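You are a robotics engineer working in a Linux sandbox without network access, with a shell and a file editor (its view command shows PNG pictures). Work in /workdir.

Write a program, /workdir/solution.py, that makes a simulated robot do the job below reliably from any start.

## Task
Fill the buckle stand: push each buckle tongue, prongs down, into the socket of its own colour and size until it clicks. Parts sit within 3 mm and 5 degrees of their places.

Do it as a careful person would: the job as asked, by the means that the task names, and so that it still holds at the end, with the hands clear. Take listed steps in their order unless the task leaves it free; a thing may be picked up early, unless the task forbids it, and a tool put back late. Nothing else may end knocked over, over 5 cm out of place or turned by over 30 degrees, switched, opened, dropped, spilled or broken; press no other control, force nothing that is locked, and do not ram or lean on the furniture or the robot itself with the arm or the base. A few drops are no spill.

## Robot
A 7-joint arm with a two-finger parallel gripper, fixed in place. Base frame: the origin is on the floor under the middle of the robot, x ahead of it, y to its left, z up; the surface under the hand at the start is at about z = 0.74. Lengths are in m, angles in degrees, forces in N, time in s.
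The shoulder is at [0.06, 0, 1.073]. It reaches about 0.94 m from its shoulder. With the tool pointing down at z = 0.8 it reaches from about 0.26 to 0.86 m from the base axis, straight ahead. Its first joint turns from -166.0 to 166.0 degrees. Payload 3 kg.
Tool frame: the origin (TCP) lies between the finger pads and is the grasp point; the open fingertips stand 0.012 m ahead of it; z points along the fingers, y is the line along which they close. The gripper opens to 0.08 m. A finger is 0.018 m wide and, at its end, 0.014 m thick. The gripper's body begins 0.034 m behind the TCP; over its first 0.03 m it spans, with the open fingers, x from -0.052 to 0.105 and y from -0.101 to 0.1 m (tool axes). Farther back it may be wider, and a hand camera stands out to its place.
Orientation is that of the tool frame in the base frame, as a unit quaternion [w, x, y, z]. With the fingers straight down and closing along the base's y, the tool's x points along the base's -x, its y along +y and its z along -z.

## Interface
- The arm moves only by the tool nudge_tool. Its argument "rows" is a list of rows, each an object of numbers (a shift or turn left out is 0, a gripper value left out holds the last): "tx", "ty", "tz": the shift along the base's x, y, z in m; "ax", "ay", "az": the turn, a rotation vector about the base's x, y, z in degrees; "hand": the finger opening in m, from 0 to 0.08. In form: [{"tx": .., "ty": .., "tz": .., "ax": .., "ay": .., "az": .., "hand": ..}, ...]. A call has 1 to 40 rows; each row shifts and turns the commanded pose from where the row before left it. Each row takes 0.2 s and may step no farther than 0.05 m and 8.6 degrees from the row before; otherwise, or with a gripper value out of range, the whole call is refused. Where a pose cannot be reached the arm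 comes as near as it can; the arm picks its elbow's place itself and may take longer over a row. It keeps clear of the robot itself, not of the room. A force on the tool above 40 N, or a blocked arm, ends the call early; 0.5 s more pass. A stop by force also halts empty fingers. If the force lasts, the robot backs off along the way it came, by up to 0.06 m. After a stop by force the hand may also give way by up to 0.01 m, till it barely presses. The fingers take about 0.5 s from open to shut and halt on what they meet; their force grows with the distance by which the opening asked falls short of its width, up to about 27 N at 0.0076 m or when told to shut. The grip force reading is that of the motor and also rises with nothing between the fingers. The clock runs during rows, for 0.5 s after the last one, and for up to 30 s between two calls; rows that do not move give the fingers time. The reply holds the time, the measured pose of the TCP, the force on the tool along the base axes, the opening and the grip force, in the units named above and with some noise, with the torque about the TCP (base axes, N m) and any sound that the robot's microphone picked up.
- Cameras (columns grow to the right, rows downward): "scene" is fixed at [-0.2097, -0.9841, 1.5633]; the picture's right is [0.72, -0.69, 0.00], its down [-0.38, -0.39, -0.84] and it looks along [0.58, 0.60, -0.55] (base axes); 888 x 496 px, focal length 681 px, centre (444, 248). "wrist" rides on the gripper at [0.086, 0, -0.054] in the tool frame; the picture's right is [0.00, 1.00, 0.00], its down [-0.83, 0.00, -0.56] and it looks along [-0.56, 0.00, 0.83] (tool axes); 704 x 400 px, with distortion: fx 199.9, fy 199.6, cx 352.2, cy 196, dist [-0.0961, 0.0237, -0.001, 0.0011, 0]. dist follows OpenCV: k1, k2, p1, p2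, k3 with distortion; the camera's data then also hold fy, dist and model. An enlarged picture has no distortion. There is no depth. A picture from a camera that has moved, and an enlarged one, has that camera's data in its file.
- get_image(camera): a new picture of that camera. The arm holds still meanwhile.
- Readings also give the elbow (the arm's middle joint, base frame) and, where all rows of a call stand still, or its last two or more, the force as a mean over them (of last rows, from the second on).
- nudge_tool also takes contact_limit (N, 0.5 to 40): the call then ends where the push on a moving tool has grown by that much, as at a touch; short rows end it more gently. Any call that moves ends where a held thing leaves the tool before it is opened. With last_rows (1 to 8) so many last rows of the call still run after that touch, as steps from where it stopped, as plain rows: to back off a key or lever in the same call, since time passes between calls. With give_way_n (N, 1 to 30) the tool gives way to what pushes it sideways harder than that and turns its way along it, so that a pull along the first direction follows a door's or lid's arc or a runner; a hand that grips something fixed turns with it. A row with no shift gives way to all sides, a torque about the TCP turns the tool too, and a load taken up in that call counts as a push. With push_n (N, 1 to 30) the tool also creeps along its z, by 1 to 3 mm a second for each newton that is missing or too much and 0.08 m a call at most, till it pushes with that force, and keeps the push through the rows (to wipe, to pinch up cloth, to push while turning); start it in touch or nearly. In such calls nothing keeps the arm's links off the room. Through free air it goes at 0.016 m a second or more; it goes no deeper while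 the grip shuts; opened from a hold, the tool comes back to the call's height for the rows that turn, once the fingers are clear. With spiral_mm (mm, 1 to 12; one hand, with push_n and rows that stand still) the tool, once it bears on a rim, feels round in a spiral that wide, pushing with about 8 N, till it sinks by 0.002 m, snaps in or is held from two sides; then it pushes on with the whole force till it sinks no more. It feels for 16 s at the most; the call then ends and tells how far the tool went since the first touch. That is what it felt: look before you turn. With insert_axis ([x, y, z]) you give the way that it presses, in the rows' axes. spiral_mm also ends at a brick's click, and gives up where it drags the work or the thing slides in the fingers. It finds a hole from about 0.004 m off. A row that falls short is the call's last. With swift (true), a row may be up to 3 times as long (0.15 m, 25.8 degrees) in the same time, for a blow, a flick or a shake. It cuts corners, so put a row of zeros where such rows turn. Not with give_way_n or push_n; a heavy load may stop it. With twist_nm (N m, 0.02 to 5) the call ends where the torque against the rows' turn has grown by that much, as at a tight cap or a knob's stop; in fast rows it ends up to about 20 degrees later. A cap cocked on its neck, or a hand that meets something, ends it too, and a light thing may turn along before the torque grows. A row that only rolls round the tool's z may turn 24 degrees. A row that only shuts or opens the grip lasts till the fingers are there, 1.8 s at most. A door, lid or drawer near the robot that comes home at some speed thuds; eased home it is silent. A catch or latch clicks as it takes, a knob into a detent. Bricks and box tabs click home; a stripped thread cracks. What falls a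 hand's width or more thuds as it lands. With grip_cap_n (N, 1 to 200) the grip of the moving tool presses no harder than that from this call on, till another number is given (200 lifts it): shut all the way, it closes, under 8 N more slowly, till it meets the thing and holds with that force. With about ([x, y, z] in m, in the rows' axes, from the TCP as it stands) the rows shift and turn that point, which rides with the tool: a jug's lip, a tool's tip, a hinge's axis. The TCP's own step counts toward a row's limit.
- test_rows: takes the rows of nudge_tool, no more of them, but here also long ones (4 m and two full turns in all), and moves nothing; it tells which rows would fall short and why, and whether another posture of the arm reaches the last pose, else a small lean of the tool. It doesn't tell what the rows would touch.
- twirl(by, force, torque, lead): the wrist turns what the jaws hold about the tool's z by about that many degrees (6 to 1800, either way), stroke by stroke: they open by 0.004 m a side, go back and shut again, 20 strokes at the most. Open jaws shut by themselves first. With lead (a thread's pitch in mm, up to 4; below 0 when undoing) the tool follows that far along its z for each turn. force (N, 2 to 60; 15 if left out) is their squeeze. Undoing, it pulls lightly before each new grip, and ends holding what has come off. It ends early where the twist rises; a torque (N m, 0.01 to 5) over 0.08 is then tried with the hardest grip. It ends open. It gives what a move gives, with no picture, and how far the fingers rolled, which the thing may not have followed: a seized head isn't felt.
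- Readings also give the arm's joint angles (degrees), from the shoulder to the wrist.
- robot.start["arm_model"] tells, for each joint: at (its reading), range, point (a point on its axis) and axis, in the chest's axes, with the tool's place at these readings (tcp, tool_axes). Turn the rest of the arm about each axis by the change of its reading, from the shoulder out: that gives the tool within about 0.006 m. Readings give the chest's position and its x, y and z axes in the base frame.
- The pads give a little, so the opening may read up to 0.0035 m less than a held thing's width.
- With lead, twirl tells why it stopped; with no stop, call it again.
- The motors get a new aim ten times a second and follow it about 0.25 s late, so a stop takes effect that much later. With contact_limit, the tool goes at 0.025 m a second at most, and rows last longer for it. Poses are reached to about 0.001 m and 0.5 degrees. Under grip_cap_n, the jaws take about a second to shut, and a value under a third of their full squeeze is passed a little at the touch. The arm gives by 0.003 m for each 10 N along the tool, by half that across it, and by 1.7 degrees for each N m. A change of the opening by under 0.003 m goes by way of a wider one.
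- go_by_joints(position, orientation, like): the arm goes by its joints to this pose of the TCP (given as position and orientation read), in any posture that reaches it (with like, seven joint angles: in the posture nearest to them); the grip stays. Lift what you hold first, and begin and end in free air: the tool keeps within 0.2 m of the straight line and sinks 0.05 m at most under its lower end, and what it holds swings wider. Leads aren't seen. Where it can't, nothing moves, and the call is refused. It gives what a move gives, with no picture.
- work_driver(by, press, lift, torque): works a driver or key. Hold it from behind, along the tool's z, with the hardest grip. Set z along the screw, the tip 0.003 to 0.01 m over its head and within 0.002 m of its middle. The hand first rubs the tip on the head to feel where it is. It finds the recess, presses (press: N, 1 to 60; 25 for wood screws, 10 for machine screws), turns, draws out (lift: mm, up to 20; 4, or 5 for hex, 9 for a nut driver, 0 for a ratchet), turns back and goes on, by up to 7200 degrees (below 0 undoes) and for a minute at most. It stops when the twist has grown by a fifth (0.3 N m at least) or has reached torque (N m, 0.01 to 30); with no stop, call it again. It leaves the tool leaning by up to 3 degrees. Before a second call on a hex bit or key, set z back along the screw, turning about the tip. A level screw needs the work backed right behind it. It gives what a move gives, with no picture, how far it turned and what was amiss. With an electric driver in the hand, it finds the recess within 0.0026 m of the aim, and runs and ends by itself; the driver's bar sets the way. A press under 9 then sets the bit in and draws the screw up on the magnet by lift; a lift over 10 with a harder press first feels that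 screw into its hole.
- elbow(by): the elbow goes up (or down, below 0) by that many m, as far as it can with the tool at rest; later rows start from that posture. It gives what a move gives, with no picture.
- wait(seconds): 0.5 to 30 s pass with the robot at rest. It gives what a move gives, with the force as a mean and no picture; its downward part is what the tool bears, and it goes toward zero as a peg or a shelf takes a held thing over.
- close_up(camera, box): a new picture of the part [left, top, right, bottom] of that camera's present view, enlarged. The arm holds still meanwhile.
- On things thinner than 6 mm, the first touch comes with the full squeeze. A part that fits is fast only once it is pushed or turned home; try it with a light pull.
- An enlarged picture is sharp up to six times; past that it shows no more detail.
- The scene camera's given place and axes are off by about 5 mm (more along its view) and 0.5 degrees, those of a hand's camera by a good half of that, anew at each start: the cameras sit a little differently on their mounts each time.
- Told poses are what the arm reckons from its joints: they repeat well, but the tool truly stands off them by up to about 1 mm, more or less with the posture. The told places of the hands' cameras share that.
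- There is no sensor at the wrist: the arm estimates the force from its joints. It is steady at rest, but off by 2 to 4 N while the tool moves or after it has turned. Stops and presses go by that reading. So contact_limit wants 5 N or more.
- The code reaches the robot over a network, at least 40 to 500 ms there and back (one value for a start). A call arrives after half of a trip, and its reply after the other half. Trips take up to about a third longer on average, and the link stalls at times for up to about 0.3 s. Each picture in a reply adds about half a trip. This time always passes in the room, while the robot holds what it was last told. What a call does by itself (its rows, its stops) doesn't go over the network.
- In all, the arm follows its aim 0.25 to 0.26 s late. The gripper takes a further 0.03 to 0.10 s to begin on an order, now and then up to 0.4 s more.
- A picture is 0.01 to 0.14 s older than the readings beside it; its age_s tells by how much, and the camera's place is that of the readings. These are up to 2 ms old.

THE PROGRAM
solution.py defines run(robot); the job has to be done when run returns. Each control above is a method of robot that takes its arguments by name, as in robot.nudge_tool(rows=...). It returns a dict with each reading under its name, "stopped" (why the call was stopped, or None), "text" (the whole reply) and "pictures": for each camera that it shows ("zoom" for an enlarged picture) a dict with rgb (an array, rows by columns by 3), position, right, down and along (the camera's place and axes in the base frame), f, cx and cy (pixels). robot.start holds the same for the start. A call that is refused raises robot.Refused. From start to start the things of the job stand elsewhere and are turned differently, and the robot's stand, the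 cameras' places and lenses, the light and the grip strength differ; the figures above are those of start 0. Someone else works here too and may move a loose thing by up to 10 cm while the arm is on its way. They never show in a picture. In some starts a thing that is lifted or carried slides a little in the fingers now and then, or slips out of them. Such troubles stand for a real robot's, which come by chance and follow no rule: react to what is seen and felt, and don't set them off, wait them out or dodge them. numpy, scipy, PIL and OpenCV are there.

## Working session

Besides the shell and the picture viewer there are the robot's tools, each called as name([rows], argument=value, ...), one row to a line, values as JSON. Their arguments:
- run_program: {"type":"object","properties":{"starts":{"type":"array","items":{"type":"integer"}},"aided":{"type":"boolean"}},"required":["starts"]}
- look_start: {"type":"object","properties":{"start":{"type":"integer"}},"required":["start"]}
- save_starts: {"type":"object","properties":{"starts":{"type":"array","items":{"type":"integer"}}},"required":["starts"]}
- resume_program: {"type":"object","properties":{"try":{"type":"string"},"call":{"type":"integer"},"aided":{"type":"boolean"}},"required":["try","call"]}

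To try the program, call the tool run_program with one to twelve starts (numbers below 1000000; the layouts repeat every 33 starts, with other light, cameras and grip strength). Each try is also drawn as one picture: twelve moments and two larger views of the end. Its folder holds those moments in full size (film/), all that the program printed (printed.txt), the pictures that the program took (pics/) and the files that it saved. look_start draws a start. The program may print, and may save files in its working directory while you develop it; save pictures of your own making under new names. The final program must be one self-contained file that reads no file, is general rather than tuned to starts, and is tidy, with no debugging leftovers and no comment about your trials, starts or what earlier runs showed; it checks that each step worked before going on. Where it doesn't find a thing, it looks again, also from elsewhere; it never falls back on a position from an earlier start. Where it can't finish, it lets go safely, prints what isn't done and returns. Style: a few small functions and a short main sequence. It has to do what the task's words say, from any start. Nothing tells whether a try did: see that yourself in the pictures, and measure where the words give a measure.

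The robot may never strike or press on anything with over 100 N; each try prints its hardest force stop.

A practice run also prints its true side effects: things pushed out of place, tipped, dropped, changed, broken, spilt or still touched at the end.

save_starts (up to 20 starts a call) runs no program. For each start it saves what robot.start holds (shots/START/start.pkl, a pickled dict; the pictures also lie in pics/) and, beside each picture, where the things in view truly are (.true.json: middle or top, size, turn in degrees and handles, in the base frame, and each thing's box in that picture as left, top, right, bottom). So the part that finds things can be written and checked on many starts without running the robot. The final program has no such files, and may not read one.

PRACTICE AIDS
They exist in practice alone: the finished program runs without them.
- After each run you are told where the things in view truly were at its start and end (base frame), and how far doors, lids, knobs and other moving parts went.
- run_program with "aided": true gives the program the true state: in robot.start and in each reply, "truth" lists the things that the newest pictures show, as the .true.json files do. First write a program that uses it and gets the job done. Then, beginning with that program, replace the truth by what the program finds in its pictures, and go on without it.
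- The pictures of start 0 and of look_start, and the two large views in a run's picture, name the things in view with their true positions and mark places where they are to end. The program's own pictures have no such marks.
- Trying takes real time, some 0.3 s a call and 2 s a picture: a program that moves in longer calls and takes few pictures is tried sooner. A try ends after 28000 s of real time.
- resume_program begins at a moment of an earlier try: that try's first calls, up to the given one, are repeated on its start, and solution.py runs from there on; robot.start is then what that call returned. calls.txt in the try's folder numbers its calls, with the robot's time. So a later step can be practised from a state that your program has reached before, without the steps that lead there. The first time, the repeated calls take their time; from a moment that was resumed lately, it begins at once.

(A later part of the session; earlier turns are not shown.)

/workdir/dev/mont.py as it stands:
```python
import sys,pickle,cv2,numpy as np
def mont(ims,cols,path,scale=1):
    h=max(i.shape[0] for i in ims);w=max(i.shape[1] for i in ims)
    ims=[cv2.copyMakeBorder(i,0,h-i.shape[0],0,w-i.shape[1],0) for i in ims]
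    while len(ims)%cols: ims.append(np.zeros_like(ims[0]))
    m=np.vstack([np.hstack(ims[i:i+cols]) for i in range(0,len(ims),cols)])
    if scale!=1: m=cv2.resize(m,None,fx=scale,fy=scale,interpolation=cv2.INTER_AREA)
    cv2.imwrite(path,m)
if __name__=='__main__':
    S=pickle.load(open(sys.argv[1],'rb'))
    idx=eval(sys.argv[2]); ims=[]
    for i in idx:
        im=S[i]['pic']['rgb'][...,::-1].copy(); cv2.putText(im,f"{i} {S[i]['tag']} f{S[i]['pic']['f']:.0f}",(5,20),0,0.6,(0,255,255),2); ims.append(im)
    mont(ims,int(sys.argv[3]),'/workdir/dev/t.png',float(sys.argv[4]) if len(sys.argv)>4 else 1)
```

View /workdir/dev/t.png

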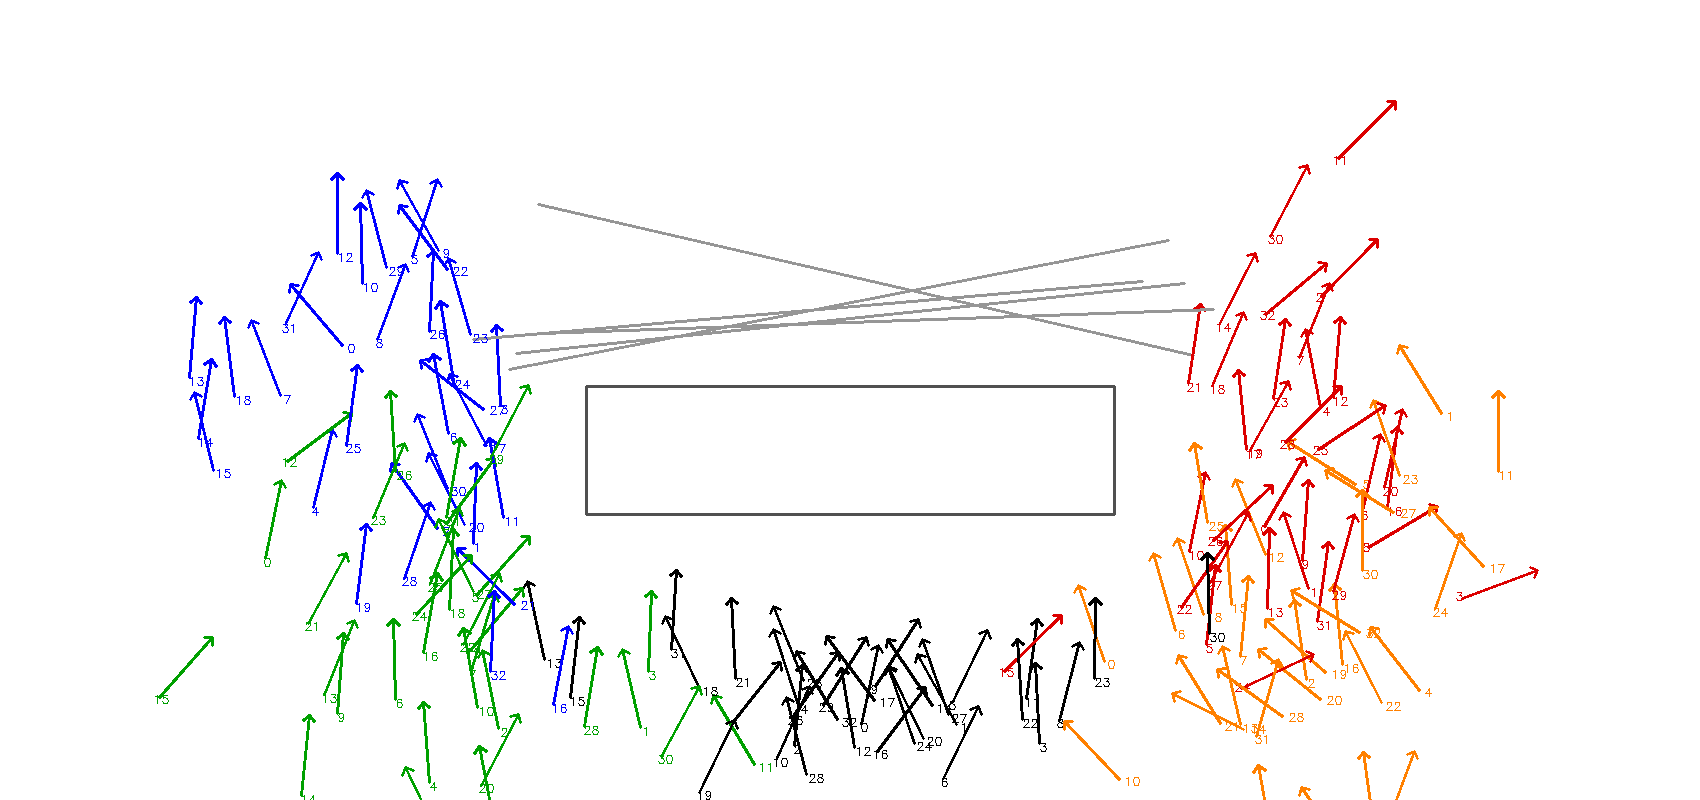

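View /workdir/dev/t2.png

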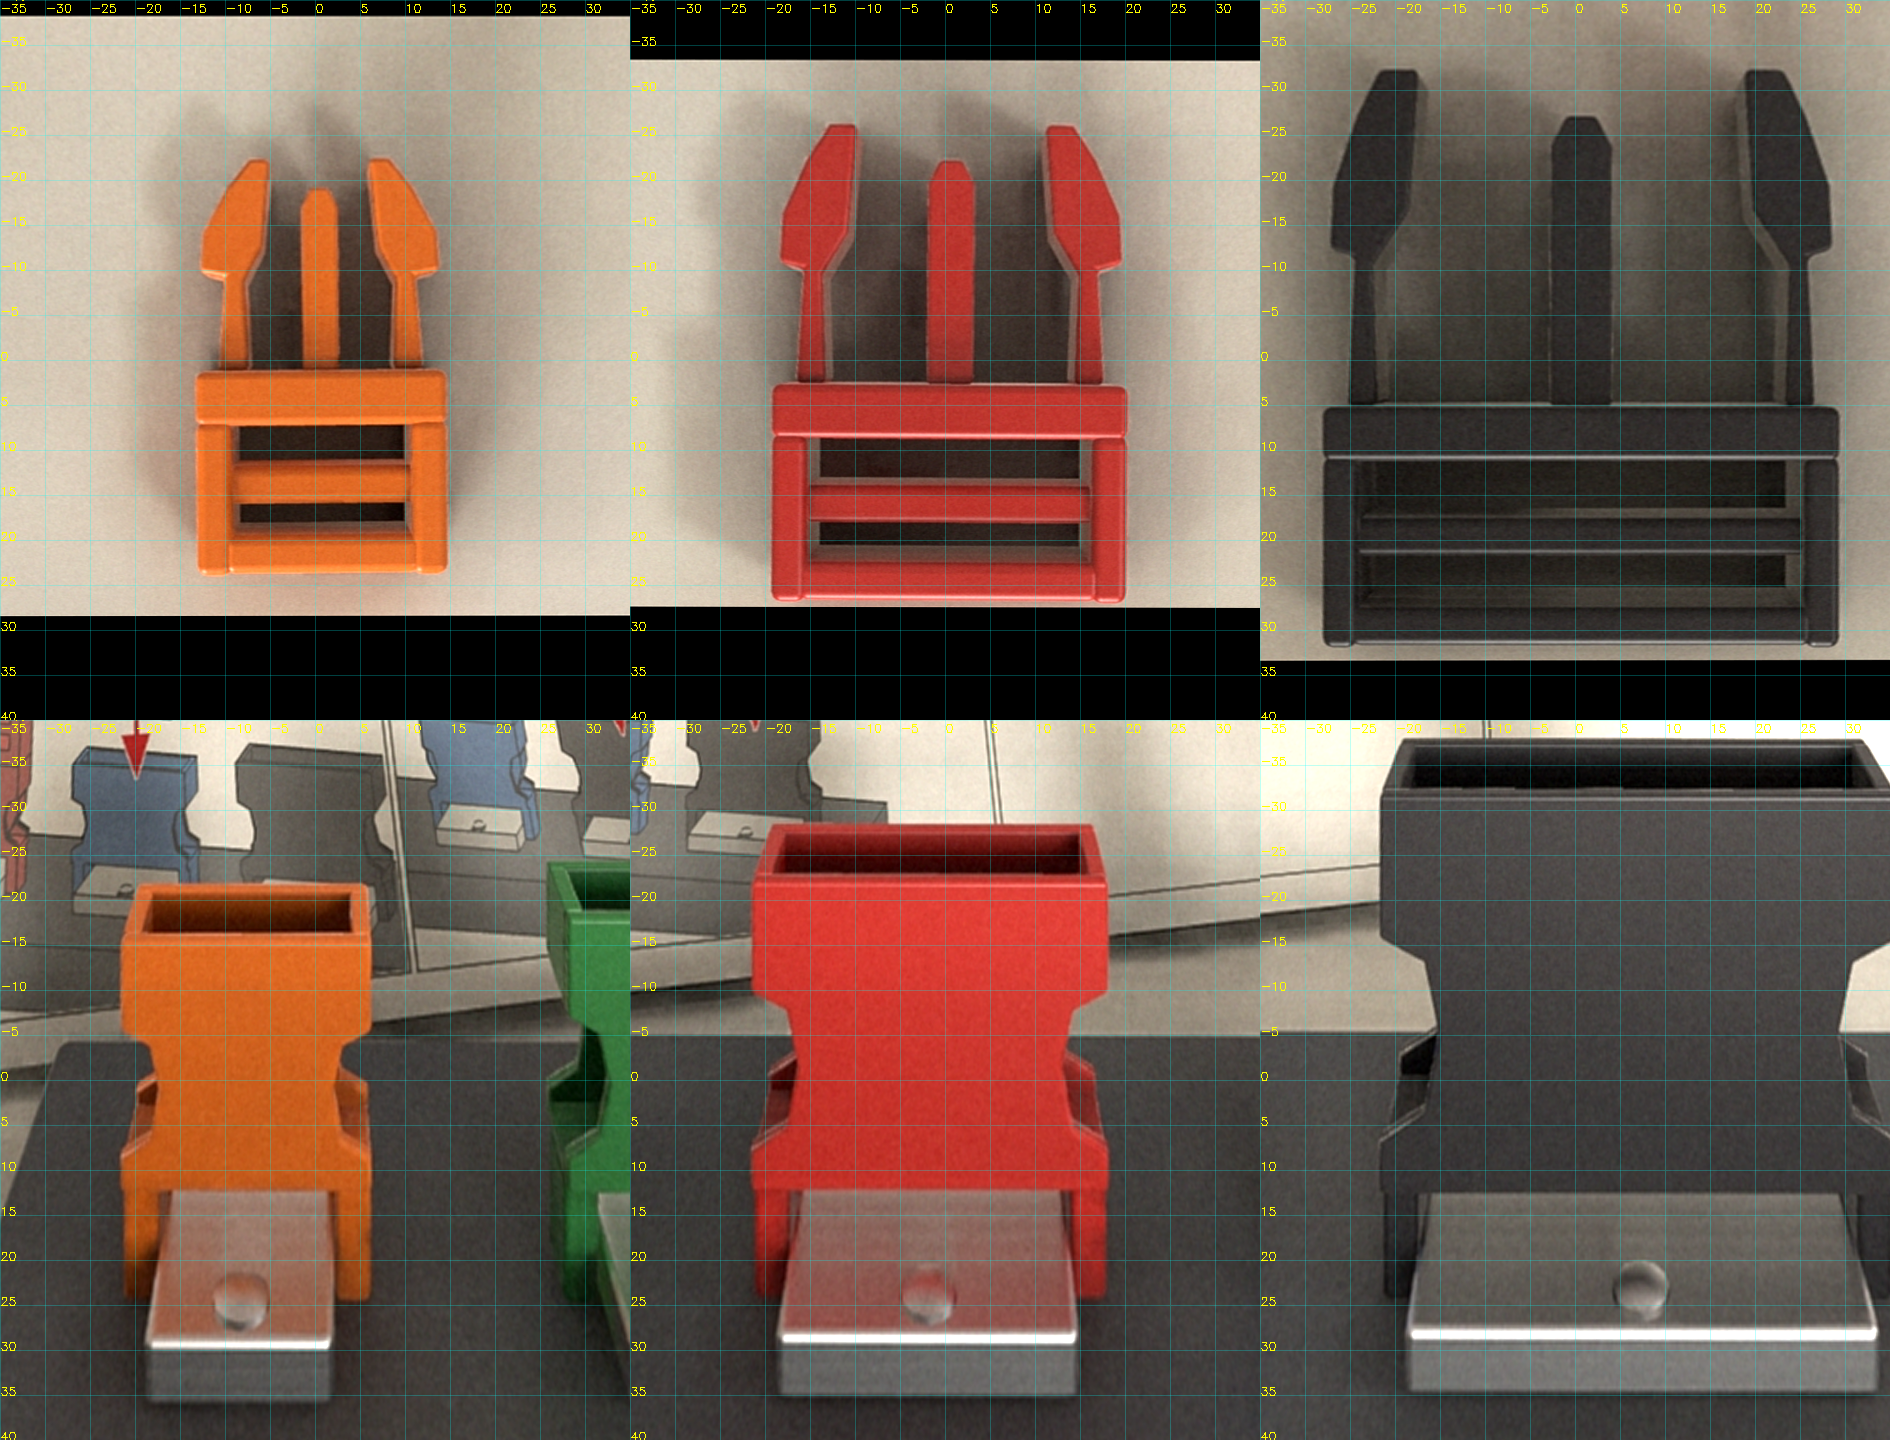

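```bash
cd /workdir; cat > dev/eng.py <<'E'
import itertools, cv2, numpy as np
from scipy.spatial import ConvexHull
from scipy.spatial.transform import Rotation as Rot
from scipy.ndimage import map_coordinates, gaussian_filter1d
def frame(p=(0,0,0),R=np.eye(3)):
    T=np.eye(4);T[:3,:3]=R;T[:3,3]=p;return T
def twist(x): return frame(x[:3],Rot.from_rotvec(x[3:6]).as_matrix())
def apply(T,P): return P@T[:3,:3].T+T[:3,3]
inv=np.linalg.inv
HUE={'orange':24,'green':125,'red':0,'blue':220}
def keymap(rgb,key):
    l=rgb.mean(2)
    if key=='black': return -np.log(l+0.06)*0.35
    if key=='white': return np.log(l+0.06)*0.35
    k={'orange':(1,0,-1),'green':(-.6,1,-.4),'red':(1,-.8,-.2),'blue':(-.8,-.2,1)}[key]
    return rgb@np.array(k,'f4')/(l+0.12)*0.5
class Topo:
    def __init__(s,solids,gap):
        s.planes=[];rows=[];off=0;s.keys=[k for k,_,_ in solids]
        for n,(key,V,use) in enumerate(solids):
            h=ConvexHull(V); s.planes.append(np.unique(h.equations.round(7),axis=0))
            for f,(tri,nb) in enumerate(zip(h.simplices,h.neighbors)):
                for k,g in enumerate(nb):
                    n1,n2=h.equations[f,:3],h.equations[g,:3]
                    if use and g>f and n1@n2<0.9999:
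                        i,j=np.delete(tri,k); L=np.linalg.norm(V[i]-V[j]); m=int(L/gap)
                        for t in (np.arange(m)+.5)/max(m,1): rows.append([i+off,j+off,t,n,*n1,*n2])
            off+=len(V)
        r=np.array(rows); s.i,s.j,s.t,s.solid=r[:,0].astype(int),r[:,1].astype(int),r[:,2:3],r[:,3].astype(int); s.n1,s.n2=r[:,4:7],r[:,7:10]
        s.V=np.vstack([V for _,V,_ in solids]); s.key=np.array(s.keys)[s.solid]
    def pts(s,V,idx): return V[s.i[idx]]*(1-s.t[idx])+V[s.j[idx]]*s.t[idx]
    def outline(s,eye):
        P=s.pts(s.V,slice(None)); ray=P-eye
        idx=np.flatnonzero((ray*s.n1).sum(1)*(ray*s.n2).sum(1)<0)
        out=np.cross(ray[idx],s.V[s.j[idx]]-s.V[s.i[idx]]); out/=np.linalg.norm(out,axis=1)[:,None]
        out*=np.sign((out*(s.n1[idx]+s.n2[idx])).sum(1))[:,None]
        ray=ray[idx]+out*0.0006; ok=np.ones(len(idx),bool)
        for pl,key in zip(s.planes,s.keys):
            a=ray@pl[:,:3].T; t=-(pl[:,:3]@eye+pl[:,3])/np.where(a==0,1e-12,a)
            t0=np.where(a<0,t,-np.inf).max(1);t1=np.where(a>=0,t,np.inf).min(1)
            ok&=~((t0<t1)&((t0<1.002)|(s.key[idx]==key)))
        return idx[ok],out[ok]
def camT(pic): return frame(pic['position'],Rot.from_matrix(np.c_[pic['right'],pic['down'],pic['along']]).as_matrix())
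def proj(pic,P): return P[:,:2]/P[:,2:]*pic['f']+[pic['cx'],pic['cy']]
def prep(pic,white=None):
    rgb=pic['rgb'].astype('f4')/255
    if white is None: white=np.median(rgb.reshape(-1,3),0)
    rgb=cv2.GaussianBlur(rgb/white*0.6,(0,0),0.8)
    pic['maps']={k:keymap(rgb,k) for k in ['orange','green','red','blue','black','white']}
def measure(topo,pic,M,rng):
    idx,out=topo.outline(inv(M)[:3,3]); P=topo.pts(topo.V,idx)
    px=proj(pic,apply(M,P)); 
    d=proj(pic,apply(M,P+0.01*(topo.V[topo.j[idx]]-topo.V[topo.i[idx]])))-px
    n=np.c_[d[:,1],-d[:,0]]; n/=np.linalg.norm(n,axis=1)[:,None]
    n*=np.sign(((proj(pic,apply(M,P+out*1e-4))-px)*n).sum(1))[:,None]
    h,w=pic['rgb'].shape[:2]
    ok=(px>3).all(1)&(px<[w-4,h-4]).all(1); idx,px,n=idx[ok],px[ok],n[ok]
    s=np.arange(-rng-2,rng+2.01,0.5); Q=px[:,None]+s[:,None]*n[:,None]
    prof=np.zeros(Q.shape[:2])
    for k in set(topo.key[idx]):
        m=topo.key[idx]==k; prof[m]=map_coordinates(pic['maps'][k],[Q[m][...,1]-.5,Q[m][...,0]-.5],order=1,mode='nearest')
    g=-gaussian_filter1d(prof,1.5,axis=1,order=1)*2
    peak=np.zeros_like(g,bool); peak[:,1:-1]=(g[:,1:-1]>=g[:,:-2])&(g[:,1:-1]>g[:,2:])
    b=np.argmax(np.where(peak,np.minimum(g,0.08)*np.exp(-0.5*(s/rng)**2),-1),1).clip(1,len(s)-2); r=np.arange(len(b))
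    a0,a1,a2=g[r,b-1],g[r,b],g[r,b+1]
    off=s[b]+0.25*np.clip((a0-a2)/np.minimum(a0-2*a1+a2,-1e-9),-1,1)
    w=np.clip((a1-0.01)/0.04,0,1)*peak[r,b]
    return idx,px+off[:,None]*n,n,w,off
def draw(topo,pic,M,sc=2):
    im=cv2.resize(pic['rgb'][...,::-1],None,fx=sc,fy=sc,interpolation=cv2.INTER_CUBIC)
    idx,q,n,w,off=measure(topo,pic,M,3)
    for a,nn,o,ww in zip(q,n,off,w):
        p=(a-nn*o)*sc-.5
        cv2.circle(im,(int(p[0]*8),int(p[1]*8)),10,(0,255,255) if ww>.3 and abs(o)<1 else ((255,0,255) if ww>.3 else (255,255,255)),-1,cv2.LINE_AA,3)
    return im
def box(x,y,z,b=0):
    if not b: return np.array(list(itertools.product(x,y,z)),float)
    lim=np.array([x,y,z],float); ins=lim+[b,-b]
    return np.vstack([list(itertools.product(*[lim[k] if k==a else ins[k] for k in range(3)])) for a in range(3)])
def prism(pts): return np.array([(x,s*t,z) for x,z,t in pts for s in(-1,1)],float)
E
cat > dev/fit_tongue.py <<'E'
import sys,pickle,json; sys.path.insert(0,'dev')
from eng import *
from mont import mont
np.set_printoptions(precision=2,suppress=True,linewidth=200)
W=dict(orange=28,green=33,red=40,blue=46,black=58)
P0=dict(t=(6.75,1.0),B=(24.6,2.6),L=(29.3,8.5),a=(13,4),bev=(.6,0),ao=(3,0),ai0=(6,0),ai1=(5,0),at=(4.0,.7),bx=(.6,0),bz=(.5,0),b2x=(.9,0),b2z=(5.5,1.5),b3x=(3.5,0),b3z=(4.5,1),to=(6.0,0),ti=(9,.5),ix=(8.3,.5),iz=(5.5,1.5),ht=(4.8,1),tt=(3.7,.8),cw=(2.6,.8),cl=(25,7),ct=(4.5,.8),ctw=(1.2,.5),cs=(2.7,0),ctt=(3.5,.8),fb=(6,0),sb=(4,0),bb=(4.3,0),mb0=(11.5,1.2),mb1=(15.5,1.2),mt=(4.5,.8))
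names=list(P0)
def solids(x,c):
    k=(W[c]-40)/18; g=type('g',(),{n:x[2*i]+x[2*i+1]*k for i,n in enumerate(names)}); h=W[c]/2
    b=abs(g.bev)
    S=[box((-h,h),(-g.t,g.t),(0,g.fb),b),box((-h,h),(-g.t,g.t),(g.B-g.bb,g.B),b),box((-h+2,h-2),(-g.mt,g.mt),(g.mb0,g.mb1),b),
       prism([(s*xx,z,t) for s in(-1,1) for xx,z,t in[(g.cw,1,g.ct),(g.cw,-g.cl+g.cs,g.ct),(g.ctw,-g.cl,g.ctt)]])]
    side=[box((h-g.sb,h),(-g.t,g.t),(0,g.B),b),prism([(h-g.ao,1,g.at),(h-g.ai0,1,g.at),(h-g.ai1,-g.a-1,g.at),(h-g.ao,-g.a-1,g.at)]),
       prism([(h-g.ai1,-g.a,g.ht),(h-g.bx,-g.a-g.bz,g.ht),(h-g.b2x,-g.a-g.b2z,g.ht),(h-g.b3x,-g.L+g.b3z,g.tt+(g.ht-g.tt)*g.b3z/(g.L-g.a-g.b2z)),(h-g.to,-g.L,g.tt),(h-g.ti,-g.L,g.tt),(h-g.ix,-g.a-g.iz,g.ht)])]
    S+=side+[v*[-1,1,1] for v in side]
    return [(c,v/1000,True) for v in S]
if __name__=='__main__':
  S=[s for s in pickle.load(open('runs/006_start4/shots.pkl','rb')) if s['tag'] in W]
  x=np.array([P0[n] for n in names]).ravel().astype(float); x0=x.copy()
  Ms=[]
  for s in S:
    prep(s['pic']); t=[t for t in s['truth'] if t['name'].startswith(s['tag'])][0]; a=np.radians(t['yaw']+90); u=np.array([np.cos(a),np.sin(a),0])
    V=np.vstack([v for _,v,_ in solids(x,s['tag'])]); mid=(V[:,2].max()+V[:,2].min())/2
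    R=np.c_[np.cross([0,0,1],-u),[0,0,1],-u]
    Ms.append(inv(camT(s['pic']))@frame(np.array(t['centre'])+u*mid,R))
  for it,rng in enumerate([12,12,8,8,5,5,5,4,4,4,3,3,3,3,2.5,2.5,2.5,2.5]):
    topo={c:Topo(solids(x,c),0.0008) for c in W}
    dV={c:[(np.vstack([v for _,v,_ in solids(x+0.01*e,c)])-topo[c].V)/0.01 for e in np.eye(len(x))] for c in W}
    n=len(x)+7*len(S); H=np.zeros((n,n)); gv=np.zeros(n); st=[]
    for k,s in enumerate(S):
        tp=topo[s['tag']];pic=s['pic'];M=Ms[k]
        idx,q,nn,w,off=measure(tp,pic,M,rng); P=tp.pts(tp.V,idx)
        f=lambda M,P:(proj(pic,apply(M,P))*nn).sum(1)
        f0=f(M,P); J=np.zeros((len(idx),n))
        if it>3:
          for j,d in enumerate(dV[s['tag']]): J[:,j]=(f(M,P+0.01*tp.pts(d,idx))-f0)/0.01
        for j in range(6): J[:,len(x)+7*k+j]=(f(M@twist(np.eye(6)[j]*1e-6),P)-f0)/1e-6
        J[:,len(x)+7*k+6]=1
        w=w/(1+(off/(rng*0.25))**2); H+=J.T@(J*w[:,None]); gv+=J.T@(w*off); st.append(np.sqrt((w*off**2).sum()/w.sum()))
        for j in range(3,6): H[len(x)+7*k+j,len(x)+7*k+j]+=1e6 if it<3 else 1e2
        H[len(x)+7*k+6,len(x)+7*k+6]+=1e4
    H[:len(x),:len(x)]+=np.eye(len(x))*3; gv[:len(x)]+=3*(x0-x)
    d=np.linalg.solve(H,gv); x+=d[:len(x)]
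    for k in range(len(S)): Ms[k]=Ms[k]@twist(d[len(x)+7*k:][:6])
    print(it,np.array(st))
  for i,nm in enumerate(names): print(nm,x[2*i:2*i+2],end='; ')
  np.save('dev/tongue_x.npy',x)
  print()
  for k,s in enumerate(S):
    T=camT(s['pic'])@Ms[k]; print(s['tag'],(T[:3,3]*1000).round(1),np.degrees(T[2,[0,2]]).round(2),np.degrees(np.arctan2(T[1,0],T[0,0])).round(2))
  mont([draw(Topo(solids(x,S[k]['tag']),0.0008),S[k]['pic'],Ms[k])[:,300:1200] for k in [0,4,8,11]],2,'dev/t.png')
E
time python3 dev/fit_tongue.py
```

```text
0 [2.89 2.6  2.3  4.05 2.48 3.07 2.34 2.34 4.31 3.08 3.09 2.59 2.77 2.17 2.1  2.51 2.65 3.69 2.4  2.   1.82 2.82 3.34]
1 [2.03 1.33 1.63 2.41 1.81 2.5  1.45 2.04 1.7  2.21 2.69 1.88 2.55 2.07 1.42 2.14 1.65 2.67 2.04 1.18 1.74 1.3  2.14]
2 [1.54 0.98 1.28 1.85 1.43 1.76 1.06 1.54 1.24 1.75 2.05 1.5  1.78 1.67 1.07 1.65 1.35 1.94 1.62 0.89 1.29 1.02 1.64]
3 [1.52 0.96 1.27 1.83 1.34 1.5  1.03 1.49 1.21 1.71 1.99 1.45 1.61 1.66 1.04 1.57 1.33 1.81 1.57 0.88 1.26 1.   1.64]
4 [1.23 0.72 1.01 1.4  0.97 1.09 0.78 1.13 0.96 1.35 1.5  1.09 1.18 1.21 0.76 1.21 0.91 1.32 1.19 0.68 1.01 0.8  1.27]
5 [0.74 0.54 0.74 1.21 0.71 0.97 0.6  0.81 0.67 0.83 1.06 0.66 0.82 0.85 0.58 0.78 0.71 0.79 0.95 0.54 0.69 0.67 0.82]
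6 [0.65 0.53 0.65 1.2  0.63 0.79 0.55 0.7  0.67 0.73 0.77 0.54 0.64 0.73 0.54 0.69 0.7  0.67 0.83 0.52 0.66 0.73 0.74]
7 [0.57 0.49 0.6  1.06 0.55 0.64 0.47 0.62 0.6  0.65 0.65 0.61 0.62 0.62 0.49 0.6  0.63 0.6  0.7  0.45 0.62 0.69 0.67]
8 [0.57 0.49 0.61 1.04 0.56 0.61 0.46 0.6  0.62 0.63 0.59 0.41 0.62 0.6  0.49 0.59 0.62 0.6  0.66 0.44 0.61 0.7  0.63]
9 [0.58 0.49 0.63 1.02 0.55 0.59 0.46 0.59 0.63 0.6  0.54 0.4  0.62 0.59 0.49 0.57 0.63 0.58 0.62 0.44 0.6  0.7  0.62]
10 [0.48 0.44 0.54 0.85 0.48 0.5  0.4  0.5  0.54 0.52 0.45 0.35 0.57 0.5  0.44 0.48 0.55 0.49 0.53 0.38 0.53 0.61 0.55]
11 [0.45 0.44 0.52 0.82 0.44 0.47 0.39 0.47 0.54 0.51 0.43 0.34 0.53 0.46 0.44 0.43 0.55 0.46 0.51 0.38 0.5  0.6  0.54]
12 [0.45 0.44 0.51 0.8  0.43 0.47 0.39 0.46 0.54 0.52 0.43 0.34 0.53 0.46 0.44 0.42 0.55 0.46 0.51 0.38 0.5  0.6  0.53]
13 [0.45 0.44 0.5  0.79 0.43 0.46 0.39 0.46 0.53 0.52 0.42 0.34 0.53 0.46 0.43 0.43 0.55 0.46 0.5  0.38 0.5  0.59 0.53]
14 [0.41 0.41 0.47 0.71 0.4  0.43 0.35 0.43 0.48 0.5  0.38 0.37 0.54 0.42 0.4  0.4  0.5  0.43 0.46 0.36 0.48 0.54 0.52]
15 [0.4  0.41 0.47 0.7  0.39 0.42 0.35 0.43 0.48 0.5  0.36 0.32 0.52 0.42 0.4  0.4  0.51 0.43 0.46 0.35 0.47 0.54 0.51]
16 [0.4  0.4  0.45 0.71 0.38 0.42 0.34 0.43 0.48 0.5  0.36 0.44 0.54 0.42 0.39 0.4  0.51 0.43 0.45 0.36 0.47 0.54 0.51]
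17 [0.4  0.4  0.46 0.7  0.38 0.42 0.35 0.43 0.48 0.51 0.36 0.42 0.54 0.41 0.39 0.4  0.51 0.43 0.45 0.36 0.47 0.54 0.51]
t [6.46 1.28]; B [23.86  2.2 ]; L [30.23  8.9 ]; a [13.44  4.27]; bev [-0.05 -0.  ]; ao [ 2.74 -0.03]; ai0 [ 4.73 -0.79]; ai1 [ 4.3  -0.82]; at [4.34 1.39]; bx [ 0.43 -0.04]; bz [ 1.13 -0.16]; b2x [ 0.73 -0.1 ]; b2z [6.29 1.32]; b3x [ 3.39 -0.08]; b3z [4.   1.17]; to [5.95 0.12]; ti [8.38 0.63]; ix [7.2  0.34]; iz [5.11 1.38]; ht [4.51 1.35]; tt [4.02 1.25]; cw [2.57 0.82]; cl [25.98  7.57]; ct [4.02 0.99]; ctw [1.1 0.5]; cs [2.5  0.52]; ctt [4.28 1.14]; fb [ 5.85 -0.43]; sb [ 2.47 -0.82]; bb [4.06 0.33]; mb0 [12.68  1.19]; mb1 [14.99  0.86]; mt [8.14 0.2 ]; 
orange [ 383.1 -438.1  744.1] [-0.21 -1.16] -60.46
orange [ 384.4 -437.2  743.4] [ 0.06 -0.5 ] -60.46
orange [ 383.3 -438.5  744.2] [-2.92 -0.13] -60.62
orange [ 382.3 -436.2  742.5] [ 0.81 -0.71] -61.03
orange [ 384.5 -439.   744.5] [-1.3 -0.2] -60.35
red [ 567.9 -415.5  744.8] [-0.27 -0.53] -88.33
red [ 569.4 -415.3  744.1] [-0.12 -0.07] -88.34
red [ 568.3 -416.5  745. ] [-2.54  0.04] -88.42
red [ 567.3 -415.3  745.3] [ 2.57 -0.54] -88.7
red [ 568.8 -417.2  745.4] [-1.78 -0.17] -88.29
black [432.7 -61.4 744.9] [0.03 2.04] -80.98
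black [433.4 -61.2 744.9] [-0.11  0.37] -81.01
black [432.7 -62.1 745.9] [-2.96  0.4 ] -81.23
green [425.9 169.1 744.3] [-0.35 -0.67] -94.49
green [427.4 169.  743.3] [-0.11 -0.28] -94.47
green [425.9 168.3 744.6] [-2.96  0.21] -94.7
green [425.7 170.1 743.7] [ 1.53 -1.25] -95.34
green [426.4 166.9 744.3] [-1.48 -0.24] -94.32
blue [602.5 206.9 745.2] [0.14 0.23] -113.12
blue [603.5 206.7 744.5] [-0.12  0.27] -113.09
blue [602.4 206.4 745.6] [-2.89  0.37] -113.39
blue [602.  207.8 745.4] [ 2.66 -0.04] -113.15
blue [602.3 205.1 745.6] [-2.01  0.06] -113.36
real	0m8.714s
user	0m13.978s
sys	0m0.402s
```

View /workdir/dev/t.png

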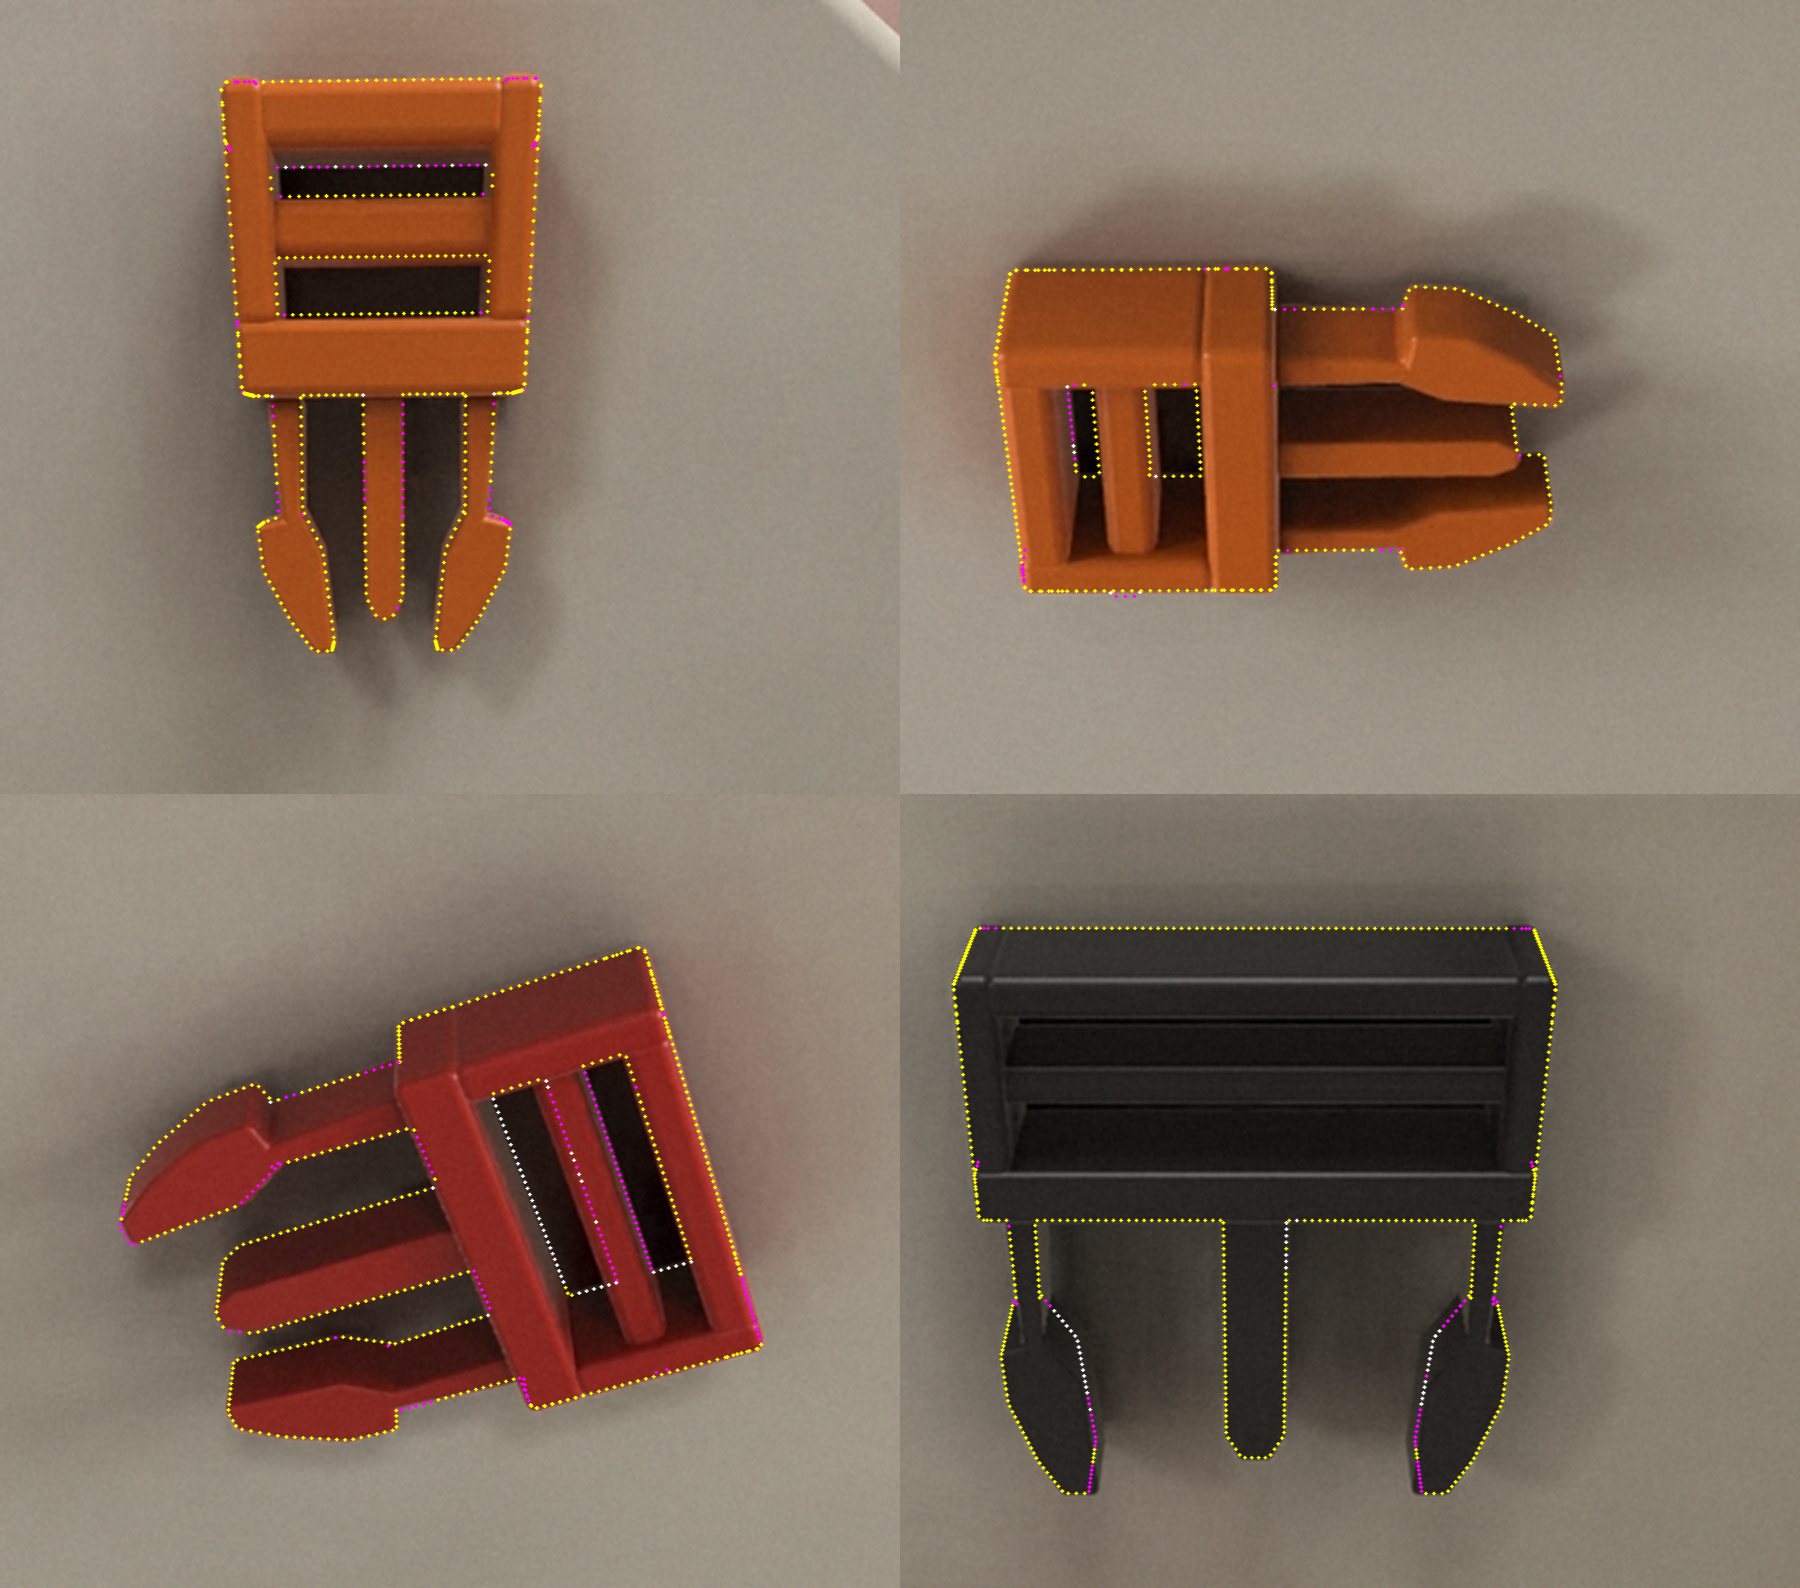

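```bash
cd /workdir; python3 - <<'E'
s=open('dev/eng.py').read()
s=s.replace("""        idx=np.flatnonzero((ray*s.n1).sum(1)*(ray*s.n2).sum(1)<0)
        out=np.cross(ray[idx],s.V[s.j[idx]]-s.V[s.i[idx]]); out/=np.linalg.norm(out,axis=1)[:,None]
        out*=np.sign((out*(s.n1[idx]+s.n2[idx])).sum(1))[:,None]
""","""        c1,c2=[-(ray*n).sum(1)/np.linalg.norm(ray,axis=1) for n in(s.n1,s.n2)]
        idx=np.flatnonzero((np.maximum(c1,c2)>0.4)&(np.minimum(c1,c2)<0.25))
        out=np.cross(ray[idx],s.V[s.j[idx]]-s.V[s.i[idx]]); out/=np.linalg.norm(out,axis=1)[:,None]
        out*=np.sign((out*(s.n1-s.n2)[idx]).sum(1)*(c2-c1)[idx])[:,None]
""")
s=s.replace("for pl,key in zip(s.planes,s.keys):","for n,(pl,key) in enumerate(zip(s.planes,s.keys)):")
s=s.replace("ok&=~((t0<t1)&((t0<1.002)|(s.key[idx]==key)))","ok&=~((t0<t1)&((t0<1.002)|(s.key[idx]==key))&(s.solid[idx]!=n))")
open('dev/eng.py','w').write(s)
s=open('dev/fit_tongue.py').read()
s=s.replace("""        for j in range(3,6): H[len(x)+7*k+j,len(x)+7*k+j]+=1e6 if it<3 else 1e2
""","""        Tw=camT(pic)@M; Rc=camT(pic)[:3,:3]
        up=Tw[:3,:3].T@(np.array([0,0,1.])+Rc@np.array([*tiltc[:1],*(tiltc[1]*np.array([0.83,0.56]))]))
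        for j,r in ((3,up[2]),(5,-up[0])):
            H[len(x)+7*k+j,len(x)+7*k+j]+=1e8; gv[len(x)+7*k+j]+=1e8*r
""").replace("  Ms=[]\n","  Ms=[]; tiltc=np.radians([0.1,0.1])*0\n").replace("bev=(.6,0)","bev=(.7,0)")
s=s.replace("H[:len(x),:len(x)]+=np.eye(len(x))*3; gv[:len(x)]+=3*(x0-x)","pw=np.full(len(x),3.); pw[names.index('bev')*2+1]=1e5; H[:len(x),:len(x)]+=np.diag(pw); gv[:len(x)]+=pw*(x0-x)")
s=s.replace("    print(it,np.array(st))","    if it>15: print(it,np.array(st))")
open('dev/fit_tongue.py','w').write(s)
E
time python3 dev/fit_tongue.py
```

```text
16 [0.33 0.36 0.36 0.77 0.35 0.33 0.26 0.32 0.42 0.36 0.56 0.3  0.29 0.34 0.32 0.35 0.47 0.45 0.29 0.28 0.32 0.4  0.4 ]
17 [0.33 0.36 0.36 0.75 0.35 0.32 0.26 0.32 0.42 0.36 0.53 0.27 0.29 0.34 0.32 0.35 0.47 0.45 0.29 0.28 0.32 0.39 0.4 ]
t [6.27 0.92]; B [24.21  2.43]; L [29.91  8.48]; a [12.91  3.56]; bev [0.15 0.  ]; ao [ 2.78 -0.07]; ai0 [5.62 0.05]; ai1 [ 5.3  -0.15]; at [4.06 0.72]; bx [ 0.51 -0.  ]; bz [1.23 0.4 ]; b2x [ 0.67 -0.08]; b2z [6.54 1.85]; b3x [ 3.42 -0.06]; b3z [4.   1.15]; to [ 5.98 -0.08]; ti [8.98 1.28]; ix [8.23 1.1 ]; iz [4.83 1.21]; ht [4.03 0.72]; tt [3.91 0.79]; cw [2.56 0.8 ]; cl [25.8   7.29]; ct [4.32 0.89]; ctw [1.18 0.43]; cs [2.75 0.59]; ctt [4.14 0.86]; fb [ 6.13 -0.18]; sb [ 3.9  -0.08]; bb [ 4.25 -0.09]; mb0 [11.38  1.25]; mb1 [15.66  1.04]; mt [5.63 0.2 ]; 
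orange [ 383.2 -438.   744.1] [-0. -0.] -60.48
orange [ 384.3 -437.3  743.7] [-0.  0.] -60.44
orange [ 383.4 -438.7  743.6] [-0. -0.] -60.39
orange [ 382.4 -437.   743.3] [-0.  0.] -60.67
orange [ 384.7 -439.2  744.1] [-0. -0.] -60.42
red [ 568.2 -415.5  744.9] [-0.  0.] -88.32
red [ 569.3 -415.3  744.7] [-0. -0.] -88.34
red [ 568.5 -416.5  744.7] [-0. -0.] -88.28
red [ 567.6 -415.2  744.9] [-0.  0.] -88.44
red [ 569.  -417.3  745.3] [0. 0.] -88.41
black [433.  -61.3 745.8] [ 0. -0.] -81.0
black [433.6 -61.2 745.9] [-0.  0.] -81.02
black [433.1 -61.7 746.2] [0. 0.] -81.01
green [426.  169.1 744.4] [0. 0.] -94.47
green [427.2 169.  743.8] [-0.  0.] -94.48
green [426.  168.1 744.1] [-0.  0.] -94.43
green [425.6 169.6 744.1] [-0. -0.] -94.7
green [426.5 166.8 744.2] [-0.  0.] -94.45
blue [602.8 206.8 745.4] [ 0. -0.] -113.12
blue [603.4 206.7 745.1] [-0.  0.] -113.12
blue [602.6 206.1 745.2] [-0. -0.] -113.1
blue [602.3 207.7 745.2] [0. 0.] -113.06
blue [602.5 204.9 745.4] [-0. -0.] -113.22
real	0m9.449s
user	0m15.443s
sys	0m0.360s
```

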